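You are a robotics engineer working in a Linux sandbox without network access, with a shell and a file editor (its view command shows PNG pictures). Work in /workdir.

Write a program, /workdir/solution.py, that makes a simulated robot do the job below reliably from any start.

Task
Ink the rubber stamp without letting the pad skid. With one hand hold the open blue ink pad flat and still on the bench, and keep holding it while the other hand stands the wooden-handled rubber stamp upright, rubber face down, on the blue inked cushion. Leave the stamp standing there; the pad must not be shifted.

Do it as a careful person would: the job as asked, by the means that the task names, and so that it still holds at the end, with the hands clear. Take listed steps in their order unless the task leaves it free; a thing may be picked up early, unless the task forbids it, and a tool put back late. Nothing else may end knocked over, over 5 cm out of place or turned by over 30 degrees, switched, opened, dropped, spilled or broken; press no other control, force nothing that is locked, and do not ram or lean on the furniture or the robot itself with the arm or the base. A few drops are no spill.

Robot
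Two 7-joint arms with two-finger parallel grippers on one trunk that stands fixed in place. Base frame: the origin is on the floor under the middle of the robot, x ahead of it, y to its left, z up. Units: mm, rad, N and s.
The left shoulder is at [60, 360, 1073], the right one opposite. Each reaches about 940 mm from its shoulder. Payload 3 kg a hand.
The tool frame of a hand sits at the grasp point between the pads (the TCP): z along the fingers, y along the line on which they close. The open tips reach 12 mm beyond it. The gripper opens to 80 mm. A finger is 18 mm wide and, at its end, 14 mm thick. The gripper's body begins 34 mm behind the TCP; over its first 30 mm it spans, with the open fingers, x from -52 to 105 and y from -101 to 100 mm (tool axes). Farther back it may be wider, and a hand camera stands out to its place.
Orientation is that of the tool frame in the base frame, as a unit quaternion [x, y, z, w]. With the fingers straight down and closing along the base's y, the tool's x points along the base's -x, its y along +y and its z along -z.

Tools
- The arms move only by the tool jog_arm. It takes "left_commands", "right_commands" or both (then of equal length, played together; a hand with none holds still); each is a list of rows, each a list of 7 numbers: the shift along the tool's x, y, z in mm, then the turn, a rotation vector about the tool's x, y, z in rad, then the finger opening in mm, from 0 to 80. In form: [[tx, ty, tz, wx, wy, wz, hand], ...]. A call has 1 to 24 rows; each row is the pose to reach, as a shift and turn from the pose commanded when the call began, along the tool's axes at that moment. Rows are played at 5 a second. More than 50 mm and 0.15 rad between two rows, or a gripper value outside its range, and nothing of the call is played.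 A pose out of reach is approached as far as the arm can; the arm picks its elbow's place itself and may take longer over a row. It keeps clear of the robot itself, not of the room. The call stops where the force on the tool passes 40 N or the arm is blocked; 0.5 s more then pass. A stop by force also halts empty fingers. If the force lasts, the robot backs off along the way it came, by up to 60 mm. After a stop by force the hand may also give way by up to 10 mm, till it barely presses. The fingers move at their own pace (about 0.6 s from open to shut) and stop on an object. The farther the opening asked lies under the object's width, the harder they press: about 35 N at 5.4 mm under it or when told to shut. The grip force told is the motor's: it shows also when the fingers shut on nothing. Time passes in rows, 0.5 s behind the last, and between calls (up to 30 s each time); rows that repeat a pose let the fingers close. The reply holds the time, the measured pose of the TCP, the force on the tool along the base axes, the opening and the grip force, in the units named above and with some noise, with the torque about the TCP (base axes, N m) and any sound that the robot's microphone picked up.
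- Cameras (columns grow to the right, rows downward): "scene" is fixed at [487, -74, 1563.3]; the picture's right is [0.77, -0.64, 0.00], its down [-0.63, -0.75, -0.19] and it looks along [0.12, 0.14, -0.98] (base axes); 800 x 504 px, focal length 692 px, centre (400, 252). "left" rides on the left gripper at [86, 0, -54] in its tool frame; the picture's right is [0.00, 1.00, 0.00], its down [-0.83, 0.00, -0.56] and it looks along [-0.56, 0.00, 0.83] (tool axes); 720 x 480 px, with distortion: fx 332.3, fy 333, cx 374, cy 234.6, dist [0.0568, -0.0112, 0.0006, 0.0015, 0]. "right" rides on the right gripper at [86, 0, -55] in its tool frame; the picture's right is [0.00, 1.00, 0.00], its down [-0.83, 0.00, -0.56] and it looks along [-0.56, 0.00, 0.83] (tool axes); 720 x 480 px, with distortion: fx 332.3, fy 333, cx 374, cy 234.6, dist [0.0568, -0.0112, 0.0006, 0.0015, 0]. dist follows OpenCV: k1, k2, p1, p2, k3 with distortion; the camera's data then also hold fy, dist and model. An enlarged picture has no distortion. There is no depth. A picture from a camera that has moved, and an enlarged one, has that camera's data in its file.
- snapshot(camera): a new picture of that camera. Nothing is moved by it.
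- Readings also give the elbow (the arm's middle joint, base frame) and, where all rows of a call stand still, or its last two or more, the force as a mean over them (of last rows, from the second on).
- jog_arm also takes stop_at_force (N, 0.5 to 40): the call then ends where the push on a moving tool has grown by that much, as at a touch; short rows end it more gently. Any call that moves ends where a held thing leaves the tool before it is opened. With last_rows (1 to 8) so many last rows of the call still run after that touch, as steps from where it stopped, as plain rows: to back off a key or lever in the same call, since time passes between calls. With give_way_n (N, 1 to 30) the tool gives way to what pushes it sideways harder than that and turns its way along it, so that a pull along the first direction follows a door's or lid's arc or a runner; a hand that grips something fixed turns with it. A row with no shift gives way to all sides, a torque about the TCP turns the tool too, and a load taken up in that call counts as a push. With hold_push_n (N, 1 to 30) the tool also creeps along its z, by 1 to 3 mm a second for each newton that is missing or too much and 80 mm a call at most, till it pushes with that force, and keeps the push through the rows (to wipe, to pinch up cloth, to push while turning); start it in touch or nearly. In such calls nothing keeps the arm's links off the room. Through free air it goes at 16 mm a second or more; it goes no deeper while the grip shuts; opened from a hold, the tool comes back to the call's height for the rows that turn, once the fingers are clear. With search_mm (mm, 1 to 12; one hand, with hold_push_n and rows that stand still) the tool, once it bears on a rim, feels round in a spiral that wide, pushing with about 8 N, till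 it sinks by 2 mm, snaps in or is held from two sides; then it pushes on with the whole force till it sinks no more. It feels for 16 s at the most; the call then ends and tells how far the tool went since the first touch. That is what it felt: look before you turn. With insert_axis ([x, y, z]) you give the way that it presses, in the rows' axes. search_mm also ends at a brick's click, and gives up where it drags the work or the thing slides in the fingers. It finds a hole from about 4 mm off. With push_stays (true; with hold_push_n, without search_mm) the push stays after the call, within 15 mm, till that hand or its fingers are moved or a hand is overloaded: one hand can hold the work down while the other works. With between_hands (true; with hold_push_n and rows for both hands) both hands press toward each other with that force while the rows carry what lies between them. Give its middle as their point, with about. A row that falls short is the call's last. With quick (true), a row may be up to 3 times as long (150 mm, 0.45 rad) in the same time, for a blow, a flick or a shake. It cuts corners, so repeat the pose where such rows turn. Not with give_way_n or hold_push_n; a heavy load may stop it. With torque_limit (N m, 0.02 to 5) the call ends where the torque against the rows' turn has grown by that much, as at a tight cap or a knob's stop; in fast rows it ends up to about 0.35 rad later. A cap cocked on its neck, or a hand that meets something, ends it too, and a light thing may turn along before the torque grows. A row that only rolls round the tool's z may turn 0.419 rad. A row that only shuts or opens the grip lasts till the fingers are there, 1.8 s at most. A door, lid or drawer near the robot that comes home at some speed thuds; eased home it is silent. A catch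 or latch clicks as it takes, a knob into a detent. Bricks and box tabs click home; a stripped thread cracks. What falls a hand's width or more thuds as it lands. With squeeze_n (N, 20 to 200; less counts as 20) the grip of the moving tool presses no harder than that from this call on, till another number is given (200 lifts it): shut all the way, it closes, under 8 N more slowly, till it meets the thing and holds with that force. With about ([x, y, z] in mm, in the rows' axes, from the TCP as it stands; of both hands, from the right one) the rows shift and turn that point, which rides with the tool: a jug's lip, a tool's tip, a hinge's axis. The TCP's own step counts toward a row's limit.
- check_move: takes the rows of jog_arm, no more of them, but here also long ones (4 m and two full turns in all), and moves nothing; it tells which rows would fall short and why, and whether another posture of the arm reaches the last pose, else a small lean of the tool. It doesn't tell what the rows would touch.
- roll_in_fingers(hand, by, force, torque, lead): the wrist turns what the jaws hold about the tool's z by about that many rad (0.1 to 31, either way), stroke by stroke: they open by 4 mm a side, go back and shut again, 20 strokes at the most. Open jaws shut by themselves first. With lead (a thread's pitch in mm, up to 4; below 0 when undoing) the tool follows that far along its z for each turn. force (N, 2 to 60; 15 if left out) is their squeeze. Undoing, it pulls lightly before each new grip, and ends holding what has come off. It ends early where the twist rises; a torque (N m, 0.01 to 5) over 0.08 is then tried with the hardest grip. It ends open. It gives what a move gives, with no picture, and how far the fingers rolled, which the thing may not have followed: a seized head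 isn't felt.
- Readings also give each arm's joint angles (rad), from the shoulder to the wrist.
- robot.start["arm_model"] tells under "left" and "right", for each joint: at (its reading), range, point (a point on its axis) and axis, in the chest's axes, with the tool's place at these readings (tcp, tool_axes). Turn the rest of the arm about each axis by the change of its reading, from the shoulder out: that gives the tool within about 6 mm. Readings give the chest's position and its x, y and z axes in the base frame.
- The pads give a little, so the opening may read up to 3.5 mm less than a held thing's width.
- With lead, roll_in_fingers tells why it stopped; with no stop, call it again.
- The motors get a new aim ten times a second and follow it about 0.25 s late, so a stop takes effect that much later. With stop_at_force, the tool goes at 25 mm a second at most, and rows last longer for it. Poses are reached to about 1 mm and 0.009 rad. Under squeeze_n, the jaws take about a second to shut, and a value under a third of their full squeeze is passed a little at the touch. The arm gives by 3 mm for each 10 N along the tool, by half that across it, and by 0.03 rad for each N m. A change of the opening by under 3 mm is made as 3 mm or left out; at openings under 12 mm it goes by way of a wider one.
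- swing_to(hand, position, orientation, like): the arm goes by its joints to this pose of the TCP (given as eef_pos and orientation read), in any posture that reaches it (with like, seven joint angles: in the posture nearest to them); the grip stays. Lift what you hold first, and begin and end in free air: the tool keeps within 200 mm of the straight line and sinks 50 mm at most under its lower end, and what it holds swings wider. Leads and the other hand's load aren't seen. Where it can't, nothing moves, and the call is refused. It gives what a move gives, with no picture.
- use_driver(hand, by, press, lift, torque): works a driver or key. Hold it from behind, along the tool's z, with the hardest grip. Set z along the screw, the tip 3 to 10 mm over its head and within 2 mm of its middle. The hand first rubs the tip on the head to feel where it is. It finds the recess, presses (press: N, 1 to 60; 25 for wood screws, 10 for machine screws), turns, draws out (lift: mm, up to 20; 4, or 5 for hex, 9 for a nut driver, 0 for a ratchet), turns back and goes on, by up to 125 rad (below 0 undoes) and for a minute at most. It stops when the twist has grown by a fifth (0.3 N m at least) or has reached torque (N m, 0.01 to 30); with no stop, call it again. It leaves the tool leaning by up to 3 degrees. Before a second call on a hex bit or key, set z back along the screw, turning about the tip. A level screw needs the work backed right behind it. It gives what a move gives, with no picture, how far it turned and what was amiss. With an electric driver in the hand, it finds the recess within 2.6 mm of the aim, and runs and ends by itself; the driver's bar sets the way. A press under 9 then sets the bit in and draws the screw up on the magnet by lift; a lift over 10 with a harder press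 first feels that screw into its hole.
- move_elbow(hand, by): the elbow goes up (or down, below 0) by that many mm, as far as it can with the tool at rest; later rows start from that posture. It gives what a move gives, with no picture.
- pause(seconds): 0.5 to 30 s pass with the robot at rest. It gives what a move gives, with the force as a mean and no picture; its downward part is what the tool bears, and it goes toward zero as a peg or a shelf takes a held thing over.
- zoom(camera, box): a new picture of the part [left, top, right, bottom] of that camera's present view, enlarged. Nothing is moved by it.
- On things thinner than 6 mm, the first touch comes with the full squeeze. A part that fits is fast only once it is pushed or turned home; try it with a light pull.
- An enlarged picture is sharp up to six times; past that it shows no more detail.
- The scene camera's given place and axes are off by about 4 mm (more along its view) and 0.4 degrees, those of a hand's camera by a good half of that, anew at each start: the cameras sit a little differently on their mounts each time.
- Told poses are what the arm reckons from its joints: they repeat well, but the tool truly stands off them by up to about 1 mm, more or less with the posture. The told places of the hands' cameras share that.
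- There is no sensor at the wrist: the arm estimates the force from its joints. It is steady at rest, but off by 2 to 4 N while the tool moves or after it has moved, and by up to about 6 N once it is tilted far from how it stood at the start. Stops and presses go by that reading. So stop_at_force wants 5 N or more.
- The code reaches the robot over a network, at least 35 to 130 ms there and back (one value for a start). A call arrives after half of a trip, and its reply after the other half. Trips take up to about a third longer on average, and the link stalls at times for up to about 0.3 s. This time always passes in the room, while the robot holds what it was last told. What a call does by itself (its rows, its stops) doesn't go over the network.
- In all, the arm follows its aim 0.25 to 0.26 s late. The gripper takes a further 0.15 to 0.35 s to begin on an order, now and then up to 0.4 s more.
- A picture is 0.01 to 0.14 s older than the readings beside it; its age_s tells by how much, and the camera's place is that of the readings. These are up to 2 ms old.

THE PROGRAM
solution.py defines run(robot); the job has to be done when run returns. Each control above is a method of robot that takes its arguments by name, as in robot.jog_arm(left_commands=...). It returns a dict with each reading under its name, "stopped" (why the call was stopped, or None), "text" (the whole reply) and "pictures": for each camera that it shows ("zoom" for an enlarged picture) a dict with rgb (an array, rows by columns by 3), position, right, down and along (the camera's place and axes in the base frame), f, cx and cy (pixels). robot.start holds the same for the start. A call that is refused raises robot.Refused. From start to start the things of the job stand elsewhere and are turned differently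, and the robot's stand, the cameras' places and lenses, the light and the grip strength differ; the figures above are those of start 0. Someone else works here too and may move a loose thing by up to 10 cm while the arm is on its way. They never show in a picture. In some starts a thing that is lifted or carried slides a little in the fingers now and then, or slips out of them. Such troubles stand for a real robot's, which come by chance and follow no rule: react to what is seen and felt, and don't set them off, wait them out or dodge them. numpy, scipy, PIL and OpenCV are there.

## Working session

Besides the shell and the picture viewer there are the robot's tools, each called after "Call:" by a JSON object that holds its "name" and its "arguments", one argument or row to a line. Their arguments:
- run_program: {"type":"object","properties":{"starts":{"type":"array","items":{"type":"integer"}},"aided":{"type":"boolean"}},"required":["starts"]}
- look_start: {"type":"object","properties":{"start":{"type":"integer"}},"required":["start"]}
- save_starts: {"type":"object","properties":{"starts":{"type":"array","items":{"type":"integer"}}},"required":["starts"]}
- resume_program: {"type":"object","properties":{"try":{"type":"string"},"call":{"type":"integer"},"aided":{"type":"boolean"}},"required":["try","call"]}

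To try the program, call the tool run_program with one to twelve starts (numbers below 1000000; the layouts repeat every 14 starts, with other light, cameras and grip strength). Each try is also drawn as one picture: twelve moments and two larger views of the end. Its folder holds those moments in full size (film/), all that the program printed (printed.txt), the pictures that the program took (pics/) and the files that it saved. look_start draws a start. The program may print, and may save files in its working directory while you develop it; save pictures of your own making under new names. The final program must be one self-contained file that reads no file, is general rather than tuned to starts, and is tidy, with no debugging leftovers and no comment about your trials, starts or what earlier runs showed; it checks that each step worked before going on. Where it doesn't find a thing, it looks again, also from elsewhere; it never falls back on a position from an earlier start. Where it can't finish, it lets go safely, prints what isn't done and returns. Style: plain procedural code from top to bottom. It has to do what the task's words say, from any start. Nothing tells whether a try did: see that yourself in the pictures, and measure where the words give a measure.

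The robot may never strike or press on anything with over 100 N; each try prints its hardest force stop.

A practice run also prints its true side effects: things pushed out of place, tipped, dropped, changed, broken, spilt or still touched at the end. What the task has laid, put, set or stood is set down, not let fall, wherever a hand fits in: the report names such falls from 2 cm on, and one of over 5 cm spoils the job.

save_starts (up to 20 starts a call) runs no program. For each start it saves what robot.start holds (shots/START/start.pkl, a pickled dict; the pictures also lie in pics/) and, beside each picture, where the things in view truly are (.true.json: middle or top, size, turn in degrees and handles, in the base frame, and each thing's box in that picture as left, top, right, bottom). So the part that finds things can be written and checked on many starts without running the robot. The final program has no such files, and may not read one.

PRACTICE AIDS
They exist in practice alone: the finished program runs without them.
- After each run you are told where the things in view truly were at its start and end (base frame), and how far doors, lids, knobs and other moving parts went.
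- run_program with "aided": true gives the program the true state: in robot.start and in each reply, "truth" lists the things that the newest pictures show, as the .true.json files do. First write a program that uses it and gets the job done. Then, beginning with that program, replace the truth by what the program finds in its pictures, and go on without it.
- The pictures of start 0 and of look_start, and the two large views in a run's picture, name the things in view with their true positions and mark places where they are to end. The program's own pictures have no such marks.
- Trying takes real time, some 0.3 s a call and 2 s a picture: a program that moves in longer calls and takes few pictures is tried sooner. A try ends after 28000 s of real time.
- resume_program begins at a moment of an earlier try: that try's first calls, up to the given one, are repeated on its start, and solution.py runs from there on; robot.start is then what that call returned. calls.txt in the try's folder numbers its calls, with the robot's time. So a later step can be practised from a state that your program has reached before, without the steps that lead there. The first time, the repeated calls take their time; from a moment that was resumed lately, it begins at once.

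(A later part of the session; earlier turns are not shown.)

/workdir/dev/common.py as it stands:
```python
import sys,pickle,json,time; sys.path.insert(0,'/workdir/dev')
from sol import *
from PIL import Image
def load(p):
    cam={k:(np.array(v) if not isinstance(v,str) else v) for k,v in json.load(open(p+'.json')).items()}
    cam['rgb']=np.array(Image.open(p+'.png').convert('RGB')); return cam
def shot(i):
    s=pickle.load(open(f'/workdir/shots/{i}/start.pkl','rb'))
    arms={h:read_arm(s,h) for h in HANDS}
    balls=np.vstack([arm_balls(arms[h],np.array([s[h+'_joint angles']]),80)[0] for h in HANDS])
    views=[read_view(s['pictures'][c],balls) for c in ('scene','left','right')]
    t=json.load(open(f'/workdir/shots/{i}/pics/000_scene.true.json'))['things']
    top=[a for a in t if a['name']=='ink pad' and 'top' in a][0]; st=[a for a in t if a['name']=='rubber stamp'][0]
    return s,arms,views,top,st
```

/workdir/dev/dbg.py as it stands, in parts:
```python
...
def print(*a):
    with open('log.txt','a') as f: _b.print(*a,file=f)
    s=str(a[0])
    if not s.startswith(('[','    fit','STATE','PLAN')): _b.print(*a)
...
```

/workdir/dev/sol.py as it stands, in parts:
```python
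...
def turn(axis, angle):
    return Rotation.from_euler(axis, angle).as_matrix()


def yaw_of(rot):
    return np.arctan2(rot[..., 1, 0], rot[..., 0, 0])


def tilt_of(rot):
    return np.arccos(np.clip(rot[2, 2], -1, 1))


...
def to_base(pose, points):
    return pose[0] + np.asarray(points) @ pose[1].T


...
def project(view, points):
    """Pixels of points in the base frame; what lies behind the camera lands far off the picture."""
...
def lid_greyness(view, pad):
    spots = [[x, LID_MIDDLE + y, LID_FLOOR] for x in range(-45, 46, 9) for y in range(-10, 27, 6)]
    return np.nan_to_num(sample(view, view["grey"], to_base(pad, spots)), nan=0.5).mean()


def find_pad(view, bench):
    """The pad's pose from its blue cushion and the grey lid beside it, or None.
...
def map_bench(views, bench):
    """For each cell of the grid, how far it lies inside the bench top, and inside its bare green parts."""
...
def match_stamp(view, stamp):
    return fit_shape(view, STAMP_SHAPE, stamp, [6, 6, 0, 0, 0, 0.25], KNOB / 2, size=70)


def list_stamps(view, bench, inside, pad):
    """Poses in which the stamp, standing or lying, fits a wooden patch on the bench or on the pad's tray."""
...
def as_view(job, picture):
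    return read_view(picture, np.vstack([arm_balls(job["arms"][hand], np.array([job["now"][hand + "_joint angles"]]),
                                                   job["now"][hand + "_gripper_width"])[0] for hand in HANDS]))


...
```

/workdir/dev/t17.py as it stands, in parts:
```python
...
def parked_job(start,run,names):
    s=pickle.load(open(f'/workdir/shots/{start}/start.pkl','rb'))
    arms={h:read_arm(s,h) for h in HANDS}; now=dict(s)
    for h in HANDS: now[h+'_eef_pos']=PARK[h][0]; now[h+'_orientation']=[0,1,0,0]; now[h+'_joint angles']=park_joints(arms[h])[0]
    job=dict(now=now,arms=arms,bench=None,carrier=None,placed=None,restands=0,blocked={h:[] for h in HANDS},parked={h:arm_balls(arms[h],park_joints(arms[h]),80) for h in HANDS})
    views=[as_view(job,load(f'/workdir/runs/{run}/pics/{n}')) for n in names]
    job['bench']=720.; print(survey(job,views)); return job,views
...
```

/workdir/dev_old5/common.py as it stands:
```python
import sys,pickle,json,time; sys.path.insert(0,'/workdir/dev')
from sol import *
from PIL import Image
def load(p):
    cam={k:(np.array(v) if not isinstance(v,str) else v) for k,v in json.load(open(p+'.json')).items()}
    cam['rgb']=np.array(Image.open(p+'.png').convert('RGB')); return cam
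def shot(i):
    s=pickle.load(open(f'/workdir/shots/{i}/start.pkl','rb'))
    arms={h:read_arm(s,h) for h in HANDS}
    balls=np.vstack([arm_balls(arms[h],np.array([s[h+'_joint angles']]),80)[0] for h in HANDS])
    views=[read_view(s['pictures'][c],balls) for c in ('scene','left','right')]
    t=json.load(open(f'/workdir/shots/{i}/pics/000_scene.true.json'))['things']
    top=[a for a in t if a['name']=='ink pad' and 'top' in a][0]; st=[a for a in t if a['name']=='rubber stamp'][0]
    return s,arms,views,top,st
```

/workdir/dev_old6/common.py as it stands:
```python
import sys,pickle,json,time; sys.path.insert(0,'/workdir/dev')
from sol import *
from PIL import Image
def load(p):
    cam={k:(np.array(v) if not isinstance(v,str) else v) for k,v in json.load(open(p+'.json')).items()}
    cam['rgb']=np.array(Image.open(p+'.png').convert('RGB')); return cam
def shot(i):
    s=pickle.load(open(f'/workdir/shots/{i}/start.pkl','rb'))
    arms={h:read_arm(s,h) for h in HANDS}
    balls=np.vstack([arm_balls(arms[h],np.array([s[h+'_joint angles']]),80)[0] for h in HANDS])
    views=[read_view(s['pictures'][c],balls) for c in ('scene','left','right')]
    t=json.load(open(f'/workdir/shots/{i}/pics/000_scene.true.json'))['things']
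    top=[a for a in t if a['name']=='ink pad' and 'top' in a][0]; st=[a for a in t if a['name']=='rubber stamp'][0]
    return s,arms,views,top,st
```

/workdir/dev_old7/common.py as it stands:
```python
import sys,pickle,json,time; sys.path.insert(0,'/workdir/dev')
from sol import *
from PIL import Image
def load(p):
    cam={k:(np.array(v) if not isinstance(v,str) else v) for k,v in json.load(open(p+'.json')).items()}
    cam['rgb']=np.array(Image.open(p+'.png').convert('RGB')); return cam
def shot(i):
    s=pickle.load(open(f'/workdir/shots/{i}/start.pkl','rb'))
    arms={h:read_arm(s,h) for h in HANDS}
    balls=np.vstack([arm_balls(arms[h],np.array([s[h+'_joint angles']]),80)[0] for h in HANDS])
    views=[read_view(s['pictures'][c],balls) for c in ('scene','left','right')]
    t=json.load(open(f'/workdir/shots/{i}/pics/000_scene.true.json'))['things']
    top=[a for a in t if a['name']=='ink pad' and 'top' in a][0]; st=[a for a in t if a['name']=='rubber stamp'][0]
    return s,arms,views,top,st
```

```bash
cd /workdir/dev; cat > t20.py <<'F'
from t17 import *
job,views=parked_job(241,'040_start241',['022_scene','023_left','024_right'])
views+=[as_view(job,load('/workdir/runs/040_start241/pics/028_right'))]
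pad=(np.array([676,-134,720.]),turn('z',np.radians(-64)))
inside,bare=map_bench(views,720.)
for i,v in enumerate(views):
    print(i,find_pad(v,720.) is not None,lid_greyness(v,pad),lid_greyness(v,(pad[0],pad[1]@turn('z',np.pi))))
    for st in list_stamps(v,720.,inside,pad):
        print(i,to_base(st,[0,0,39]).round(),round(np.degrees(yaw_of(st[1]))),round(np.degrees(tilt_of(st[1]))),[round(match_stamp(w,st)[1],2) for w in views])
st=(np.array([751,-103,724.]),turn('z',np.radians(-48))); print([round(match_stamp(w,st)[1],2) for w in views])
tiles=[]
for v in (views[0],views[2],views[3]):
    u,w=project(v,[720,-110,736]).astype(int); 
    for im in (v['rgb'],np.uint8(255*np.dstack([v['wood'],v['green'],v['blue']]))):
        im=cv2.copyMakeBorder(im,120,120,120,120,0); tiles.append(cv2.resize(im[w+10:w+230,u+10:u+230],(400,400)))
Image.fromarray(np.vstack([np.hstack(tiles[0::2]),np.hstack(tiles[1::2])])).save('/workdir/pics/a.png')
F
python3 t20.py
```

```text
False
0 False 0.43497872 0.28324187
1 False 0.41584247 0.5
2 False 0.34622616 0.25288472
2 [ 747. -109.  759.] 136 0 [0.6, 0.48, 0.77, 0.78]
2 [ 747. -109.  759.] 135 0 [0.6, 0.48, 0.78, 0.78]
3 False 0.3958463 0.2835531
3 [ 751. -105.  759.] 131 0 [0.62, 0.48, 0.77, 0.77]
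3 [ 751. -105.  759.] 131 0 [0.61, 0.48, 0.77, 0.78]
[0.62, 0.47, 0.79, 0.79]
```

View /workdir/pics/a.png

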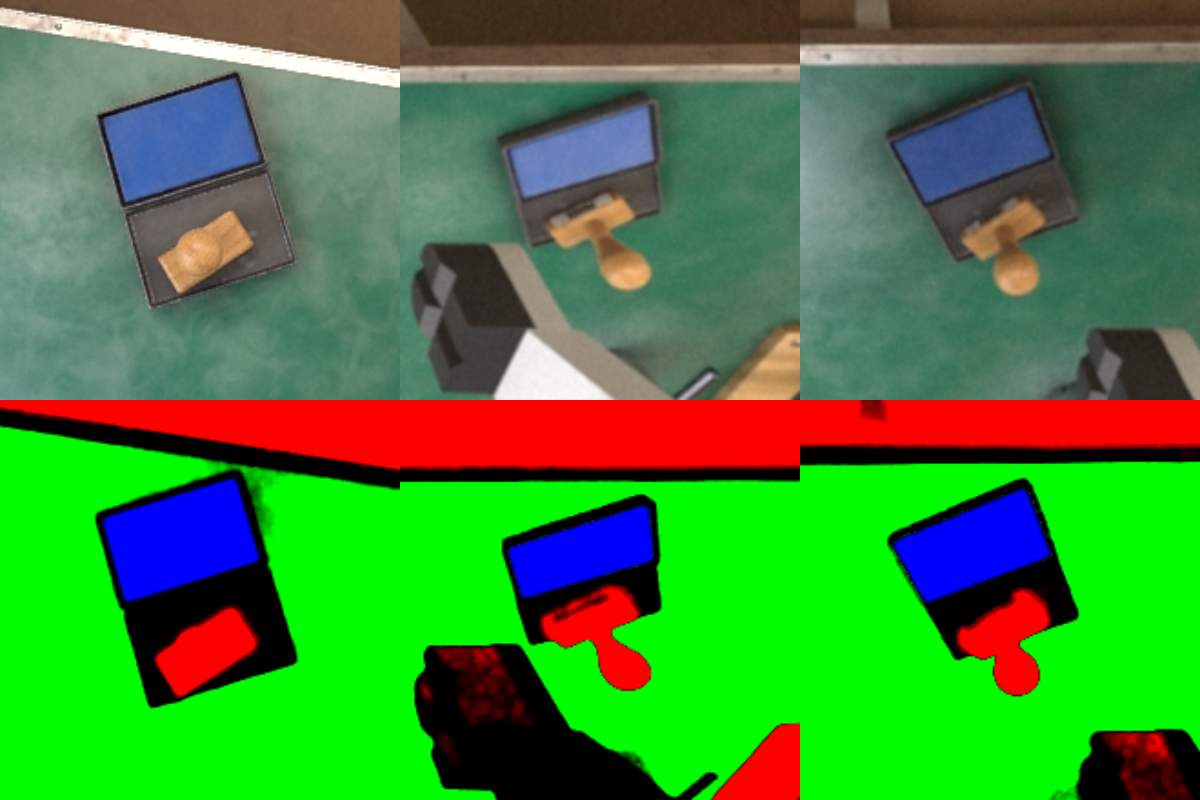

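```bash
cd /workdir; python3 - <<'F'
import glob,re
for f in sorted(glob.glob('runs/*/log.txt')):
    L=open(f).read().split('\n')
    for i,l in enumerate(L):
        if 'left the tool' in l or (re.search(r'w(2[5-9]|3[0-9])\.\d g[0-9]\.\d',l) and 'Setback' not in l and ' w3' in l and False):
            nxt=[m for m in L[i+1:] if m.startswith('STATE')]
            prev=[m for m in L[:i] if m.startswith('[') and 'check' not in m][-1]
            g=lambda s:re.search(r'\] [\d.]+ (\w n\d+ \[.*?\]) F(\[.*?\]) (w[\d.]+ g[\d.]+)',s)
            a,b=g(prev),g(l)
            if a and b: print(f[5:-8],a.group(1),'->',b.group(1),b.group(2),b.group(3),re.search(r'row \d+',l).group(0),'|',re.search(r'stamp.*tilt \d+',nxt[0]).group(0) if nxt else '')
F
grep -h "left the tool" runs/040_start246/*.txt | head -3 | cut -c1-400; grep -hE " w(2[0-9]|3[0-9])\.[0-9] g[0-9]\.[0-9]" runs/*/log.txt | cut -c1-170 | head -30
```

```text
009_start11 l n4 [737.4, 347.4, 811.6] -> l n18 [682.9, 21.5, 813.0] [2.2, -0.8, -1.4] w0.0 g28.2 row 18 | stamp [700.  69. 735.] tilt 90
012_start29 l n4 [729.4, 161.6, 809.0] -> l n10 [740.8, 155.4, 809.0] [-0.7, 0.9, 0.1] w0.0 g23.8 row 7 | stamp [737. 137. 717.] tilt 0
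012_start37 l n4 [684.0, 209.2, 809.5] -> l n16 [696.8, 124.3, 810.1] [1.0, -1.3, 0.7] w0.0 g27.4 row 9 | stamp [678. 139. 719.] tilt 0
012_start39 l n3 [727.9, 76.8, 736.8] -> l n5 [727.9, 76.1, 784.2] [-2.1, -0.7, 0.2] w0.0 g17.3 row 5 | stamp [683.  52. 734.] tilt 90
012_start39 l n5 [736.5, 81.4, 785.1] -> l n24 [689.2, 99.7, 795.3] [-0.4, 1.4, -0.4] w0.0 g17.4 row 24 | 
016_start53 l n5 [724.1 39.9 783.8] -> l n24 [707.0 94.0 795.5] [-0.4 1.2 0.1] w0.0 g22.4 row 21 | stamp [738.  73. 734.] tilt 90
016_start53 r n5 [745.3 6.4 790.5] -> r n23 [640.0 28.1 805.0] [0.9 -0.4 0.1] w0.0 g18.8 row 21 | stamp [639.  46. 718.] tilt 0
016_start54 r n5 [644.9 3.5 783.3] -> r n24 [661.5 22.1 788.5] [1.0 0.9 0.8] w0.0 g31.2 row 6 | stamp [668.   9. 718.] tilt 0
017_start48 l n3 [834.3 172.8 775.8] -> l n4 [834.8 172.2 809.5] [2.3 0.0 1.9] w0.0 g20.4 row 4 | stamp [841. 163. 715.] tilt 0
017_start56 r n4 [761.9 9.8 811.3] -> r n24 [741.3 0.3 808.5] [-0.7 0.6 -1.2] w0.0 g22.2 row 22 | stamp [745. -12. 718.] tilt 0
017_start57 l n3 [753.8 272.4 777.6] -> l n4 [752.9 272.4 809.5] [-0.7 1.0 0.9] w0.0 g21.4 row 4 | stamp [745. 276. 717.] tilt 0
018_start59 r n23 [760.6 -142.4 857.6] -> r n3 [760.4 -141.1 851.3] [-0.4 0.5 -1.8] w79.9 g0.0 row 1 | stamp [754.  27. 714.] tilt 0
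019_start62 l n8 [750.5 30.2 814.2] -> l n1 [744.5 29.5 817.3] [1.4 1.4 -1.3] w18.9 g0.9 row 1 | stamp [759.  28. 720.] tilt 0
019_start63 l n3 [667.0 290.9 778.2] -> l n4 [666.6 291.1 811.9] [0.1 -0.8 0.1] w20.1 g0.1 row 4 | stamp [655. 309. 718.] tilt 0
024_start109 l n24 [695.1 151.9 786.4] -> l n13 [677.5 126.6 786.8] [-0.2 3.3 1.5] w0.0 g23.1 row 8 | stamp [696.  90. 735.] tilt 90
024_start109 l n13 [683.0 93.7 782.6] -> l n24 [688.4 40.8 806.8] [0.2 1.6 -1.0] w0.0 g22.4 row 24 | stamp [681.  21. 719.] tilt 0
025_start109 l n4 [689.8 338.5 813.9] -> l n14 [680.7 26.5 815.0] [-0.1 2.1 -1.6] w0.0 g22.9 row 14 | stamp [708.  88. 736.] tilt 90
025_start109 l n13 [690.1 209.4 785.0] -> l n19 [689.7 209.3 807.3] [2.1 0.4 2.7] w0.0 g22.4 row 16 | stamp [661. 200. 720.] tilt 0
025_start109 l n3 [664.0 205.2 781.7] -> l n4 [663.5 205.4 814.4] [0.5 3.1 -1.4] w0.0 g20.6 row 4 | stamp [659. 198. 721.] tilt 0
027_start119 l n4 [719.5 -118.1 808.5] -> l n16 [761.3 56.1 809.5] [0.0 0.3 -0.3] w0.0 g29.4 row 8 | 
027_start123 l n18 [683.9 72.3 812.9] -> r n11 [439.7 -432.8 1039.1] [-0.2 -0.5 1.3] w80.0 g0.0 row 1 | stamp [690.  68. 718.] tilt 0
033_start203 l n14 [776.9 198.5 805.0] -> r n17 [700.5 -61.5 879.1] [0.3 -0.9 1.8] w79.9 g0.1 row 15 | stamp [791. 232. 711.] tilt 0
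033_start206 r n3 [596.3 233.6 777.4] -> r n4 [595.9 233.8 809.8] [-0.6 2.5 -2.0] w19.2 g1.3 row 4 | stamp [593. 245. 717.] tilt 0
033_start207 l n3 [668.7 200.0 740.9] -> l n5 [668.4 200.5 776.3] [-0.5 2.5 -1.5] w0.0 g28.5 row 4 | stamp [633. 249. 738.] tilt 90
033_start207 l n1 [762.2 244.7 788.1] -> l n24 [766.7 174.5 794.4] [2.1 1.3 -1.3] w0.0 g29.7 row 9 | stamp [784. 269. 738.] tilt 90
033_start207 l n1 [779.5 -26.9 816.6] -> l n14 [779.6 -27.2 799.6] [0.5 1.2 2.1] w0.0 g29.7 row 6 | stamp [781.  13. 738.] tilt 90
033_start207 l n5 [745.2 64.1 784.7] -> l n21 [721.7 93.4 786.3] [1.4 0.7 1.6] w0.0 g29.6 row 5 | stamp [761.  61. 722.] tilt 0
033_start208 r n4 [708.7 88.4 819.5] -> r n17 [750.5 -130.0 818.6] [-1.0 0.3 0.7] w0.0 g32.7 row 14 | stamp [855. -63. 742.] tilt 90
034_start213 l n3 [589.8 -152.3 754.9] -> l n5 [590.4 -151.6 772.8] [-2.7 -1.5 -1.9] w0.0 g17.7 row 3 | stamp [ 651. -151.  734.] tilt 0
034_start214 l n14 [631.8 90.1 764.9] -> l n18 [629.1 -103.4 764.9] [2.6 1.0 1.2] w0.0 g32.2 row 10 | stamp [ 595. -158.  733.] tilt 90
034_start214 r n5 [734.4 84.4 780.2] -> r n24 [721.8 43.7 784.9] [0.7 0.2 0.1] w0.0 g32.9 row 5 | stamp [750.  49. 717.] tilt 0
034_start218 r n4 [741.5 163.1 813.0] -> r n24 [737.2 61.5 811.8] [2.3 1.5 -0.8] w0.0 g20.5 row 5 | stamp [743. 116. 721.] tilt 0
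034_start220 l n3 [672.1 151.9 749.7] -> l n5 [670.4 153.2 789.5] [1.1 2.0 -1.4] w0.0 g24.6 row 5 | stamp [619. 146. 733.] tilt 90
034_start220 l n16 [692.2 33.7 811.5] -> l n2 [690.5 34.5 807.1] [1.9 0.1 -1.0] w0.0 g19.8 row 2 | stamp [689.  41. 717.] tilt 0
037_start225 l n4 [726.7 158.5 811.3] -> l n11 [735.8 152.5 810.0] [-2.3 0.6 0.7] w0.0 g28.3 row 9 | stamp [734. 142. 718.] tilt 0
037_start228 r n4 [647.5 143.5 810.1] -> r n15 [706.7 52.1 807.7] [3.4 1.4 -1.5] w0.0 g27.6 row 12 | stamp [686.  13. 732.] tilt 90
037_start232 l n11 [719.0 177.0 781.1] -> l n19 [720.5 178.0 809.2] [0.3 1.2 -1.3] w19.9 g0.0 row 19 | stamp [716. 175. 718.] tilt 0
038_start214 r n4 [644.2 146.9 811.7] -> r n16 [712.9 8.3 809.9] [0.1 0.9 0.9] w0.0 g32.7 row 7 | stamp [704.  54. 717.] tilt 0
038_start228 r n3 [646.6 143.4 777.3] -> r n4 [646.3 143.6 809.9] [1.3 0.2 -1.1] w0.0 g27.2 row 4 | stamp [648. 129. 732.] tilt 90
040_start230 l n1 [749.7 28.9 813.4] -> l n4 [746.2 28.8 822.3] [0.6 1.5 0.7] w0.0 g25.9 row 4 | stamp [762.  22. 735.] tilt 90
040_start230 r n3 [740.7 37.0 780.9] -> r n14 [742.8 37.1 763.4] [-1.2 -0.6 3.6] w0.0 g26.6 row 6 | stamp [733.  99. 735.] tilt 90
040_start230 r n7 [689.1 31.2 781.6] -> r n16 [689.6 31.5 794.4] [-0.2 1.1 -2.0] w0.0 g26.6 row 7 | stamp [646.  53. 735.] tilt 90
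040_start230 l n5 [623.9 102.9 782.0] -> l n24 [695.5 94.7 782.5] [1.3 1.6 1.9] w0.0 g26.1 row 18 | stamp [715. 123. 735.] tilt 90
040_start230 l n4 [722.8 29.4 812.9] -> l n24 [734.1 53.9 812.8] [2.0 -0.8 1.1] w0.0 g26.1 row 12 | stamp [724.  58. 719.] tilt 0
040_start230 l n4 [732.2 60.9 811.8] -> l n1 [733.8 61.3 810.4] [0.6 -4.1 -0.1] w0.0 g26.7 row 1 | stamp [722.  46. 719.] tilt 0
040_start246 r n3 [748.8 162.6 778.5] -> r n4 [748.7 162.4 811.4] [-0.1 -1.4 -0.4] w20.2 g0.2 row 4 | stamp [728. -67. 718.] tilt 0
[9] 25.4 r n4 [748.7 162.4 811.4] F[-0.1 -1.4 -0.4] w20.2 g0.2 q[0.7 1.2 -0.1 1.0 -0.5 0.4 0.9]  stopped in row 4 (right hand): the held thing left the tool; the commanded   
[9] 32.6 l n4 [666.6 291.1 811.9] F[0.1 -0.8 0.1] w20.1 g0.1 q[-0.1 0.6 0.2 2.1 0.5 0.4 -1.6]  stopped in row 4 (left hand): the held thing left the tool; the commanded p
[11] 31.9 l n18 [683.9 72.3 812.9] F[-1.0 2.3 -1.7] w30.8 g1.7 q[-0.2 1.0 0.7 1.6 -0.4 0.9 -1.6]    
[28] 85.3 r n6 [754.8 -99.1 758.5] F[-1.5 0.9 -0.3] w39.8 g0.0 q[0.2 1.5 0.4 0.4 -0.4 1.5 -2.4] {'stop_at_force': 9}   
[29] 87.8 r n6 [754.5 -98.4 883.4] F[-1.4 -0.7 0.3] w39.8 g0.1 q[0.2 1.2 0.4 0.7 -0.3 1.6 -2.4]    
[45] 143.0 r n6 [758.8 -99.4 749.5] F[-1.9 -1.1 -1.1] w39.8 g0.0 q[0.1 1.5 0.7 0.6 -0.4 1.4 -2.6] {'stop_at_force': 9}   
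[47] 144.4 r n3 [759.2 -98.9 750.8] F[-1.9 0.7 0.2] w39.8 g0.2 q[0.1 1.5 0.6 0.5 -0.3 1.5 -2.7] {'stop_at_force': 9}   
[48] 146.2 r n6 [759.2 -99.2 873.9] F[-1.9 0.2 -1.5] w39.8 g0.0 q[0.0 1.2 0.6 0.8 -0.3 1.5 -2.6]    
[68] 201.0 r n6 [754.3 -98.0 750.3] F[0.0 0.0 1.6] w39.8 g0.1 q[0.1 1.2 0.4 1.1 -0.5 1.0 -2.3] {'stop_at_force': 9}   
[70] 202.8 r n4 [760.4 -98.6 748.6] F[0.4 0.6 -0.4] w39.8 g0.0 q[0.0 1.1 0.4 1.3 -0.5 0.8 -2.3] {'stop_at_force': 9}   
[25] 56.7 l n4 [834.2 160.6 811.9] F[-0.6 -1.5 0.5] w31.5 g0.4 q[0.0 1.2 0.3 0.9 0.1 1.0 -1.5]    
[169] 451.1 l n4 [732.2 60.9 811.8] F[0.9 -3.5 0.0] w30.7 g0.1 q[-0.1 1.0 0.5 1.5 0.4 0.7 -1.8]    
[9] 25.4 r n4 [748.7 162.4 811.4] F[-0.1 -1.4 -0.4] w20.2 g0.2 q[0.7 1.2 -0.1 1.0 -0.5 0.4 0.9]  stopped in row 4 (right hand): the held thing left the tool; the commande
```

```bash
cd /workdir; cat dev/build.sh dev/mk.sh; cat dev/p1_see.py
```

```text
cd /workdir; cat dev/p1_see.py dev/p2_arm.py dev/p3_plan.py dev/p4_run.py > dev/sol.py 2>/dev/null
cd /workdir; sh dev/build.sh; cat dev/sol.py dev/dbg.py > solution.py; if [ -n "$1" ]; then echo "MODE='$1'" >> solution.py; fi
"""Hold the open ink pad down with one hand and stand the rubber stamp on its cushion with the other.

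Lengths are in mm, angles in rad, forces in N. A pose is a pair (position, rotation matrix).
"""
import cv2
import numpy as np
from scipy import ndimage
from scipy.optimize import minimize
from scipy.spatial import cKDTree
from scipy.spatial.distance import cdist
from scipy.spatial.transform import Rotation

UP = np.array([0.0, 0.0, 1.0])
HANDS = ("left", "right")
CIRCLE = np.radians(np.arange(0, 360, 15))

# The pad's frame lies on the bench under the cushion's middle: x along the hinge, y toward the lid.
CUSHION_HALF = np.array([50.6, 31.5])
CUSHION_TOP = 14.0
PAD_HALF = np.array([55.0, 72.0])
LID_MIDDLE = 72.0
LID_FLOOR = 4.0
CUSHION_SHAPE = dict(colour="blue", labels=[],
                     parts=[np.array([[*CUSHION_HALF * (i, j), CUSHION_TOP] for i in (-1, 1) for j in (-1, 1)])])

# The stamp's frame lies in the middle of its rubber face: x along the block, z up the handle.
KNOB = np.array([0.0, 0.0, 62.0])
KNOB_WIDTH = 32.0
FACE = np.array([[29 * i, 14 * j, 0] for i in (-1, 1) for j in (-1, 1)])
BLOCK = np.array([[x * i, y * j, z] for i in (-1, 1) for j in (-1, 1) for x, y, z in
                  [(29, 14, 3), (30.6, 14, 4), (29, 15.6, 4), (30.6, 14, 16), (29, 15.6, 16), (29, 14, 18)]])
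NECK, PEAR = (np.array([[r * np.cos(a), r * np.sin(a), z] for z, r in profile for a in np.arange(16) * np.pi / 8])
              for profile in ([(17, 8.5), (35, 7.3)],
                              [(35, 7.3), (54, 14.6), (61, 15.5), (67, 14.7), (72, 12.3), (75.6, 7.8), (77.5, 2)]))
STAMP_SHAPE = dict(colour="wood", parts=[BLOCK, NECK, PEAR],
                   labels=[np.array([[x, y, z] for x in (-27, 27) for z in (6, 17)]) for y in (-15.6, 15.6)])

CELL = 5.0
GRID_X, GRID_Y = np.arange(300, 1200, CELL), np.arange(-750, 750, CELL)


# ---------------------------------------------------------------- geometry

def turn(axis, angle):
    return Rotation.from_euler(axis, angle).as_matrix()


def yaw_of(rot):
    return np.arctan2(rot[..., 1, 0], rot[..., 0, 0])


def tilt_of(rot):
    return np.arccos(np.clip(rot[2, 2], -1, 1))


def angle_between(a, b):
    return Rotation.from_matrix(a.T @ b).magnitude()


def to_base(pose, points):
    return pose[0] + np.asarray(points) @ pose[1].T


def to_local(pose, points):
    return (np.asarray(points) - pose[0]) @ pose[1]


def compose(a, b):
    return to_base(a, b[0]), a[1] @ b[1]


def inverse(pose):
    return -pose[0] @ pose[1], pose[1].T


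def shifted(pose, by):
    return pose[0] + by, pose[1]


def level_with(pose, other_pose):
    return np.append(pose[0][:2], other_pose[0][2]), pose[1]


def over_pad(pad, points, margin):
    return np.all(np.abs(to_local(pad, points)[..., :2] - [0, LID_MIDDLE / 2]) < PAD_HALF + margin, -1)


def combinations(*choices):
    """Every way to take one of each of the choices, as one array for each."""
    picks = np.indices([len(choice) for choice in choices]).reshape(len(choices), -1)
    return [np.asarray(choice)[pick] for choice, pick in zip(choices, picks)]


# ---------------------------------------------------------------- seeing

def ramp(value, low, high):
    return np.clip((value - low) / (high - low), 0, 1)


def read_view(picture, robot_balls):
    """A picture with maps of how wooden, ink blue, bench green and grey each pixel is, and if the robot hides it."""
    r, g, b = cv2.split(cv2.GaussianBlur(picture["rgb"].astype(np.float32), (0, 0), 0.7))
    total = r + g + b + 30
    warmth = (r - (g + b) / 2) / total
    wood = ramp(warmth, 0.02, 0.08) * ramp(cv2.dilate(warmth, np.ones((5, 5))), 0.055, 0.085)
    blue = ramp((b - g) / total, 0.05, 0.085)
    green = ramp((g - r) / total, 0.01, 0.04) * (1 - blue)
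    grey = (1 - wood) * (1 - blue) * (1 - green)
    blue *= ramp((b - g) / (cv2.dilate(b - g, np.ones((7, 7))).clip(1)), 0.2, 0.7)

    rows, columns = np.mgrid[2:r.shape[0]:4, 2:r.shape[1]:4]
    sight = rays(picture, np.dstack([columns, rows]))
    centres, radii = robot_balls[:, :3] - picture["position"], 1.1 * robot_balls[:, 3] + 1
    tangents = np.sum(centres ** 2, 1) - radii ** 2
    ahead = tangents > 45 ** 2
    hidden = sight @ centres[ahead].T > np.outer(np.linalg.norm(sight, axis=1), np.sqrt(tangents[ahead]))
    clear = cv2.resize(np.float32(~hidden.any(1)).reshape(rows.shape), r.shape[::-1])
    clear[[0, -1]] = clear[:, [0, -1]] = 0
    return dict(picture, wood=wood, blue=blue, green=green, grey=grey, clear=clear)


def project(view, points):
    """Pixels of points in the base frame; what lies behind the camera lands far off the picture."""
    ray = np.asarray(points) - view["position"]
    depth = np.maximum(ray @ view["along"], 1e-3)
    x, y = np.clip(ray @ view["right"] / depth, -2, 2), np.clip(ray @ view["down"] / depth, -2, 2)
    k1, k2, p1, p2, k3 = view.get("dist", np.zeros(5))
    r2 = x * x + y * y
    gain = 1 + r2 * (k1 + r2 * (k2 + r2 * k3))
    x, y = (x * gain + 2 * p1 * x * y + p2 * (r2 + 2 * x * x),
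            y * gain + 2 * p2 * x * y + p1 * (r2 + 2 * y * y))
    return np.stack([view["f"] * x + view["cx"], view.get("fy", view["f"]) * y + view["cy"]], -1)


def rays(view, pixels):
    lens = np.array([[view["f"], 0, view["cx"]], [0, view.get("fy", view["f"]), view["cy"]], [0, 0, 1]])
    flat = cv2.undistortPoints(np.asarray(pixels, float).reshape(-1, 1, 2), lens,
                               np.asarray(view.get("dist", np.zeros(5)), float))[:, 0]
    return view["along"] + flat @ np.array([view["right"], view["down"]])


def sample(view, image, points):
    """The image's values where the points show, nan outside the picture."""
    u, v = np.moveaxis(project(view, points), -1, 0)
    return ndimage.map_coordinates(image, [v, u], order=1, cval=np.nan)


def fit_shape(view, shape, pose, free, about=np.zeros(3), size=110, must_show=1.0):
    """Move a shape's outline onto the patch of its colour, starting at pose.

    free holds the first search step for x, y, z and for turns about the base's axes (0: fixed).
    Returns the pose and its contrast: 1 where all inside has the colour and nothing around has.
    Labels don't count, nor do hidden parts, as long as the share must_show is in sight.
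    """
    pieces = shape["parts"] + shape["labels"]
    points, cuts = np.vstack(pieces) - about, np.cumsum([len(piece) for piece in pieces])[:-1]
    pivot, free = to_base(pose, about), np.array(free, float)
    pixels = project(view, to_base(pose, points + about))
    scale = size / max(np.ptp(pixels, axis=0).max(), 1)
    corner = (pixels.min(0) + pixels.max(0)) / 2 - size / scale
    warp = np.column_stack([scale * np.eye(2), -scale * corner])
    tint, clear, wood = (cv2.warpAffine(view[key], warp, (2 * size, 2 * size))
                         for key in (shape["colour"], "clear", "wood"))
    patch = np.dstack([tint, np.maximum(tint, clear * (1 - wood))])
    brush = cv2.getStructuringElement(cv2.MORPH_ELLIPSE, (size // 14 * 2 + 1,) * 2)

    def posed(steps):
        change = np.zeros(6)
        change[free > 0] = steps * free[free > 0]
        return pivot + change[:3], Rotation.from_rotvec(change[3:]).as_matrix() @ pose[1]

    def contrast(steps):
        mask = np.zeros(tint.shape, np.uint8)
        for k, piece in enumerate(np.split((project(view, to_base(posed(steps), points)) - corner) * scale, cuts)):
            hull = cv2.convexHull(np.int32((piece - 0.5 * np.sign(piece - piece.mean(0))) * 16))
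            cv2.fillConvexPoly(mask, hull, 2 if k < len(shape["parts"]) else 1, cv2.LINE_8, 4)
        within, around = cv2.mean(patch, mask // 2), cv2.mean(patch, cv2.dilate(mask, brush) * (mask == 0))
        return within[0] / max(within[1], must_show) - around[0] / max(around[1], must_show)

    steps = np.zeros(np.count_nonzero(free))
    for reach in (1.0, -0.4) if len(steps) else ():
        simplex = np.vstack([steps, steps + reach * np.eye(len(steps))])
        steps = minimize(lambda s: 0.003 * s @ s - contrast(s), steps, method="Nelder-Mead", options=dict(
            initial_simplex=simplex, xatol=0.04, fatol=0.002, maxfev=60 * len(steps))).x
    position, rot = posed(steps)
    return (position - rot @ about, rot), contrast(steps)


def lid_greyness(view, pad):
    spots = [[x, LID_MIDDLE + y, LID_FLOOR] for x in range(-45, 46, 9) for y in range(-10, 27, 6)]
    return np.nan_to_num(sample(view, view["grey"], to_base(pad, spots)), nan=0.5).mean()


def find_pad(view, bench):
    """The pad's pose from its blue cushion and the grey lid beside it, or None.

    While the bench's height is None, the cushion has to show whole: its size then tells its distance.
    """
    patches = cv2.morphologyEx(np.uint8(view["blue"] > 0.5), cv2.MORPH_OPEN, np.ones((3, 3)))
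    best, best_contrast = None, 0.7
    for outline in cv2.findContours(patches, cv2.RETR_EXTERNAL, cv2.CHAIN_APPROX_SIMPLE)[0]:
        sight, cut_off = rays(view, outline), view["clear"][outline[..., 1], outline[..., 0]].min() < 0.5
        if cv2.contourArea(outline) < 250 or sight[:, 2].max() > -0.15 or (cut_off and bench is None):
            continue
        middle, sides, angle = cv2.minAreaRect(np.float32(sight[:, :2] / -sight[:, 2:]))
        drop = np.sqrt(4 * CUSHION_HALF.prod() / (sides[0] * sides[1]))
        if bench is not None:
            drop = view["position"][2] - bench - CUSHION_TOP
        guess = (view["position"] + drop * np.array([*middle, -1]) - CUSHION_TOP * UP,
                 turn("z", np.radians(angle + (90 if sides[1] > sides[0] else 0))))
        pad, contrast = fit_shape(view, CUSHION_SHAPE, guess, [3, 3, 6, 0, 0, 0.05], size=200,
                                  must_show=1.0 if bench is None else 0.6)
        flipped = pad[0], pad[1] @ turn("z", np.pi)
        lead = lid_greyness(view, pad) - lid_greyness(view, flipped)
        if contrast > best_contrast and abs(lead) > 0.25:
            best, best_contrast = (pad if lead > 0 else flipped), contrast
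    return best


def grid(heights):
    """Points over the whole reach of the arms, by x, y and height."""
    return np.stack(np.meshgrid(GRID_X, GRID_Y, heights, indexing="ij"), -1)


def grid_value(table, points):
    points = np.asarray(points)
    index = [(points[..., 0] - GRID_X[0]) / CELL, (points[..., 1] - GRID_Y[0]) / CELL]
    return ndimage.map_coordinates(table, np.reshape(index, (2, -1)), order=1).reshape(points.shape[:-1])


def map_bench(views, bench):
    """For each cell of the grid, how far it lies inside the bench top, and inside its bare green parts."""
    cells = grid([bench])[:, :, 0]
    green = np.any([sample(view, view["green"], cells) > 0.9 for view in views], 0)
    labels, count = ndimage.label(ndimage.binary_opening(green, np.ones((5, 5))))
    top = np.zeros(green.shape, np.uint8)
    if count:
        largest = labels == 1 + np.argmax(np.bincount(labels.ravel())[1:])
        cv2.fillConvexPoly(top, cv2.convexHull(cv2.findNonZero(np.uint8(largest))), 1)
    inside = ndimage.distance_transform_edt(top) - ndimage.distance_transform_edt(1 - top)
    return CELL * inside, CELL * ndimage.distance_transform_edt(green & (top > 0))


def match_stamp(view, stamp):
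    return fit_shape(view, STAMP_SHAPE, stamp, [6, 6, 0, 0, 0, 0.25], KNOB / 2, size=70)


def list_stamps(view, bench, inside, pad):
    """Poses in which the stamp, standing or lying, fits a wooden patch on the bench or on the pad's tray."""
    cells = grid([bench + 15])[:, :, 0]
    wood = np.nan_to_num(sample(view, view["wood"], cells)) * (inside > 0)
    spot = ndimage.gaussian_filter(wood, 13 / CELL) - ndimage.gaussian_filter(wood, 45 / CELL)
    peaks = (spot == ndimage.maximum_filter(spot, 11)) & (spot > 0.2)
    standing = [(0.0, turn("z", yaw)) for yaw in CIRCLE[:12:2]]
    lying = [[(lift, turn("z", yaw) @ fallen) for yaw in CIRCLE[::2]]
             for lift, fallen in ((16.0, turn("x", np.pi / 2)), (30.0, turn("y", 1.84)))]
    matches = []
    for cell in cells[peaks][np.argsort(-spot[peaks])[:8]]:
        sight = cell - view["position"]
        for ways in (standing, *lying):
            guesses = []
            for lift, rot in ways:
                for middle in np.outer([12, 30, 52], rot[:, 2]):
                    low, high = (cell + sight * (bench + ground + lift + middle[2] - cell[2]) / sight[2] - middle
                                 for ground in (0, CUSHION_TOP))
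                    on_tray = np.all(np.abs(to_local(pad, high + rot @ KNOB / 3)[:2]) < CUSHION_HALF + 5)
                    guesses.append(fit_shape(view, STAMP_SHAPE, (high if on_tray else low, rot), np.zeros(6), size=50))
            matches += [match_stamp(view, guess[0]) for guess in sorted(guesses, key=lambda guess: -guess[1])[:2]
                        if guess[1] > 0.35]
    return [stamp for stamp, contrast in matches if contrast > 0.65]


def find_stamp(views, bench, inside, pad):
    """The stamp's pose that all views together bear out best, or None. Off the pad, it has to show more clearly."""
    rated = [(np.linalg.norm([max(match_stamp(other_view, stamp)[1], 0) for other_view in views], 5), stamp)
             for view in views for stamp in list_stamps(view, bench, inside, pad)]
    return max((pair for pair in rated if pair[0] > 0.74 or over_pad(pad, pair[1][0], 40)),
               key=lambda pair: pair[0], default=(0, None))[1]
```

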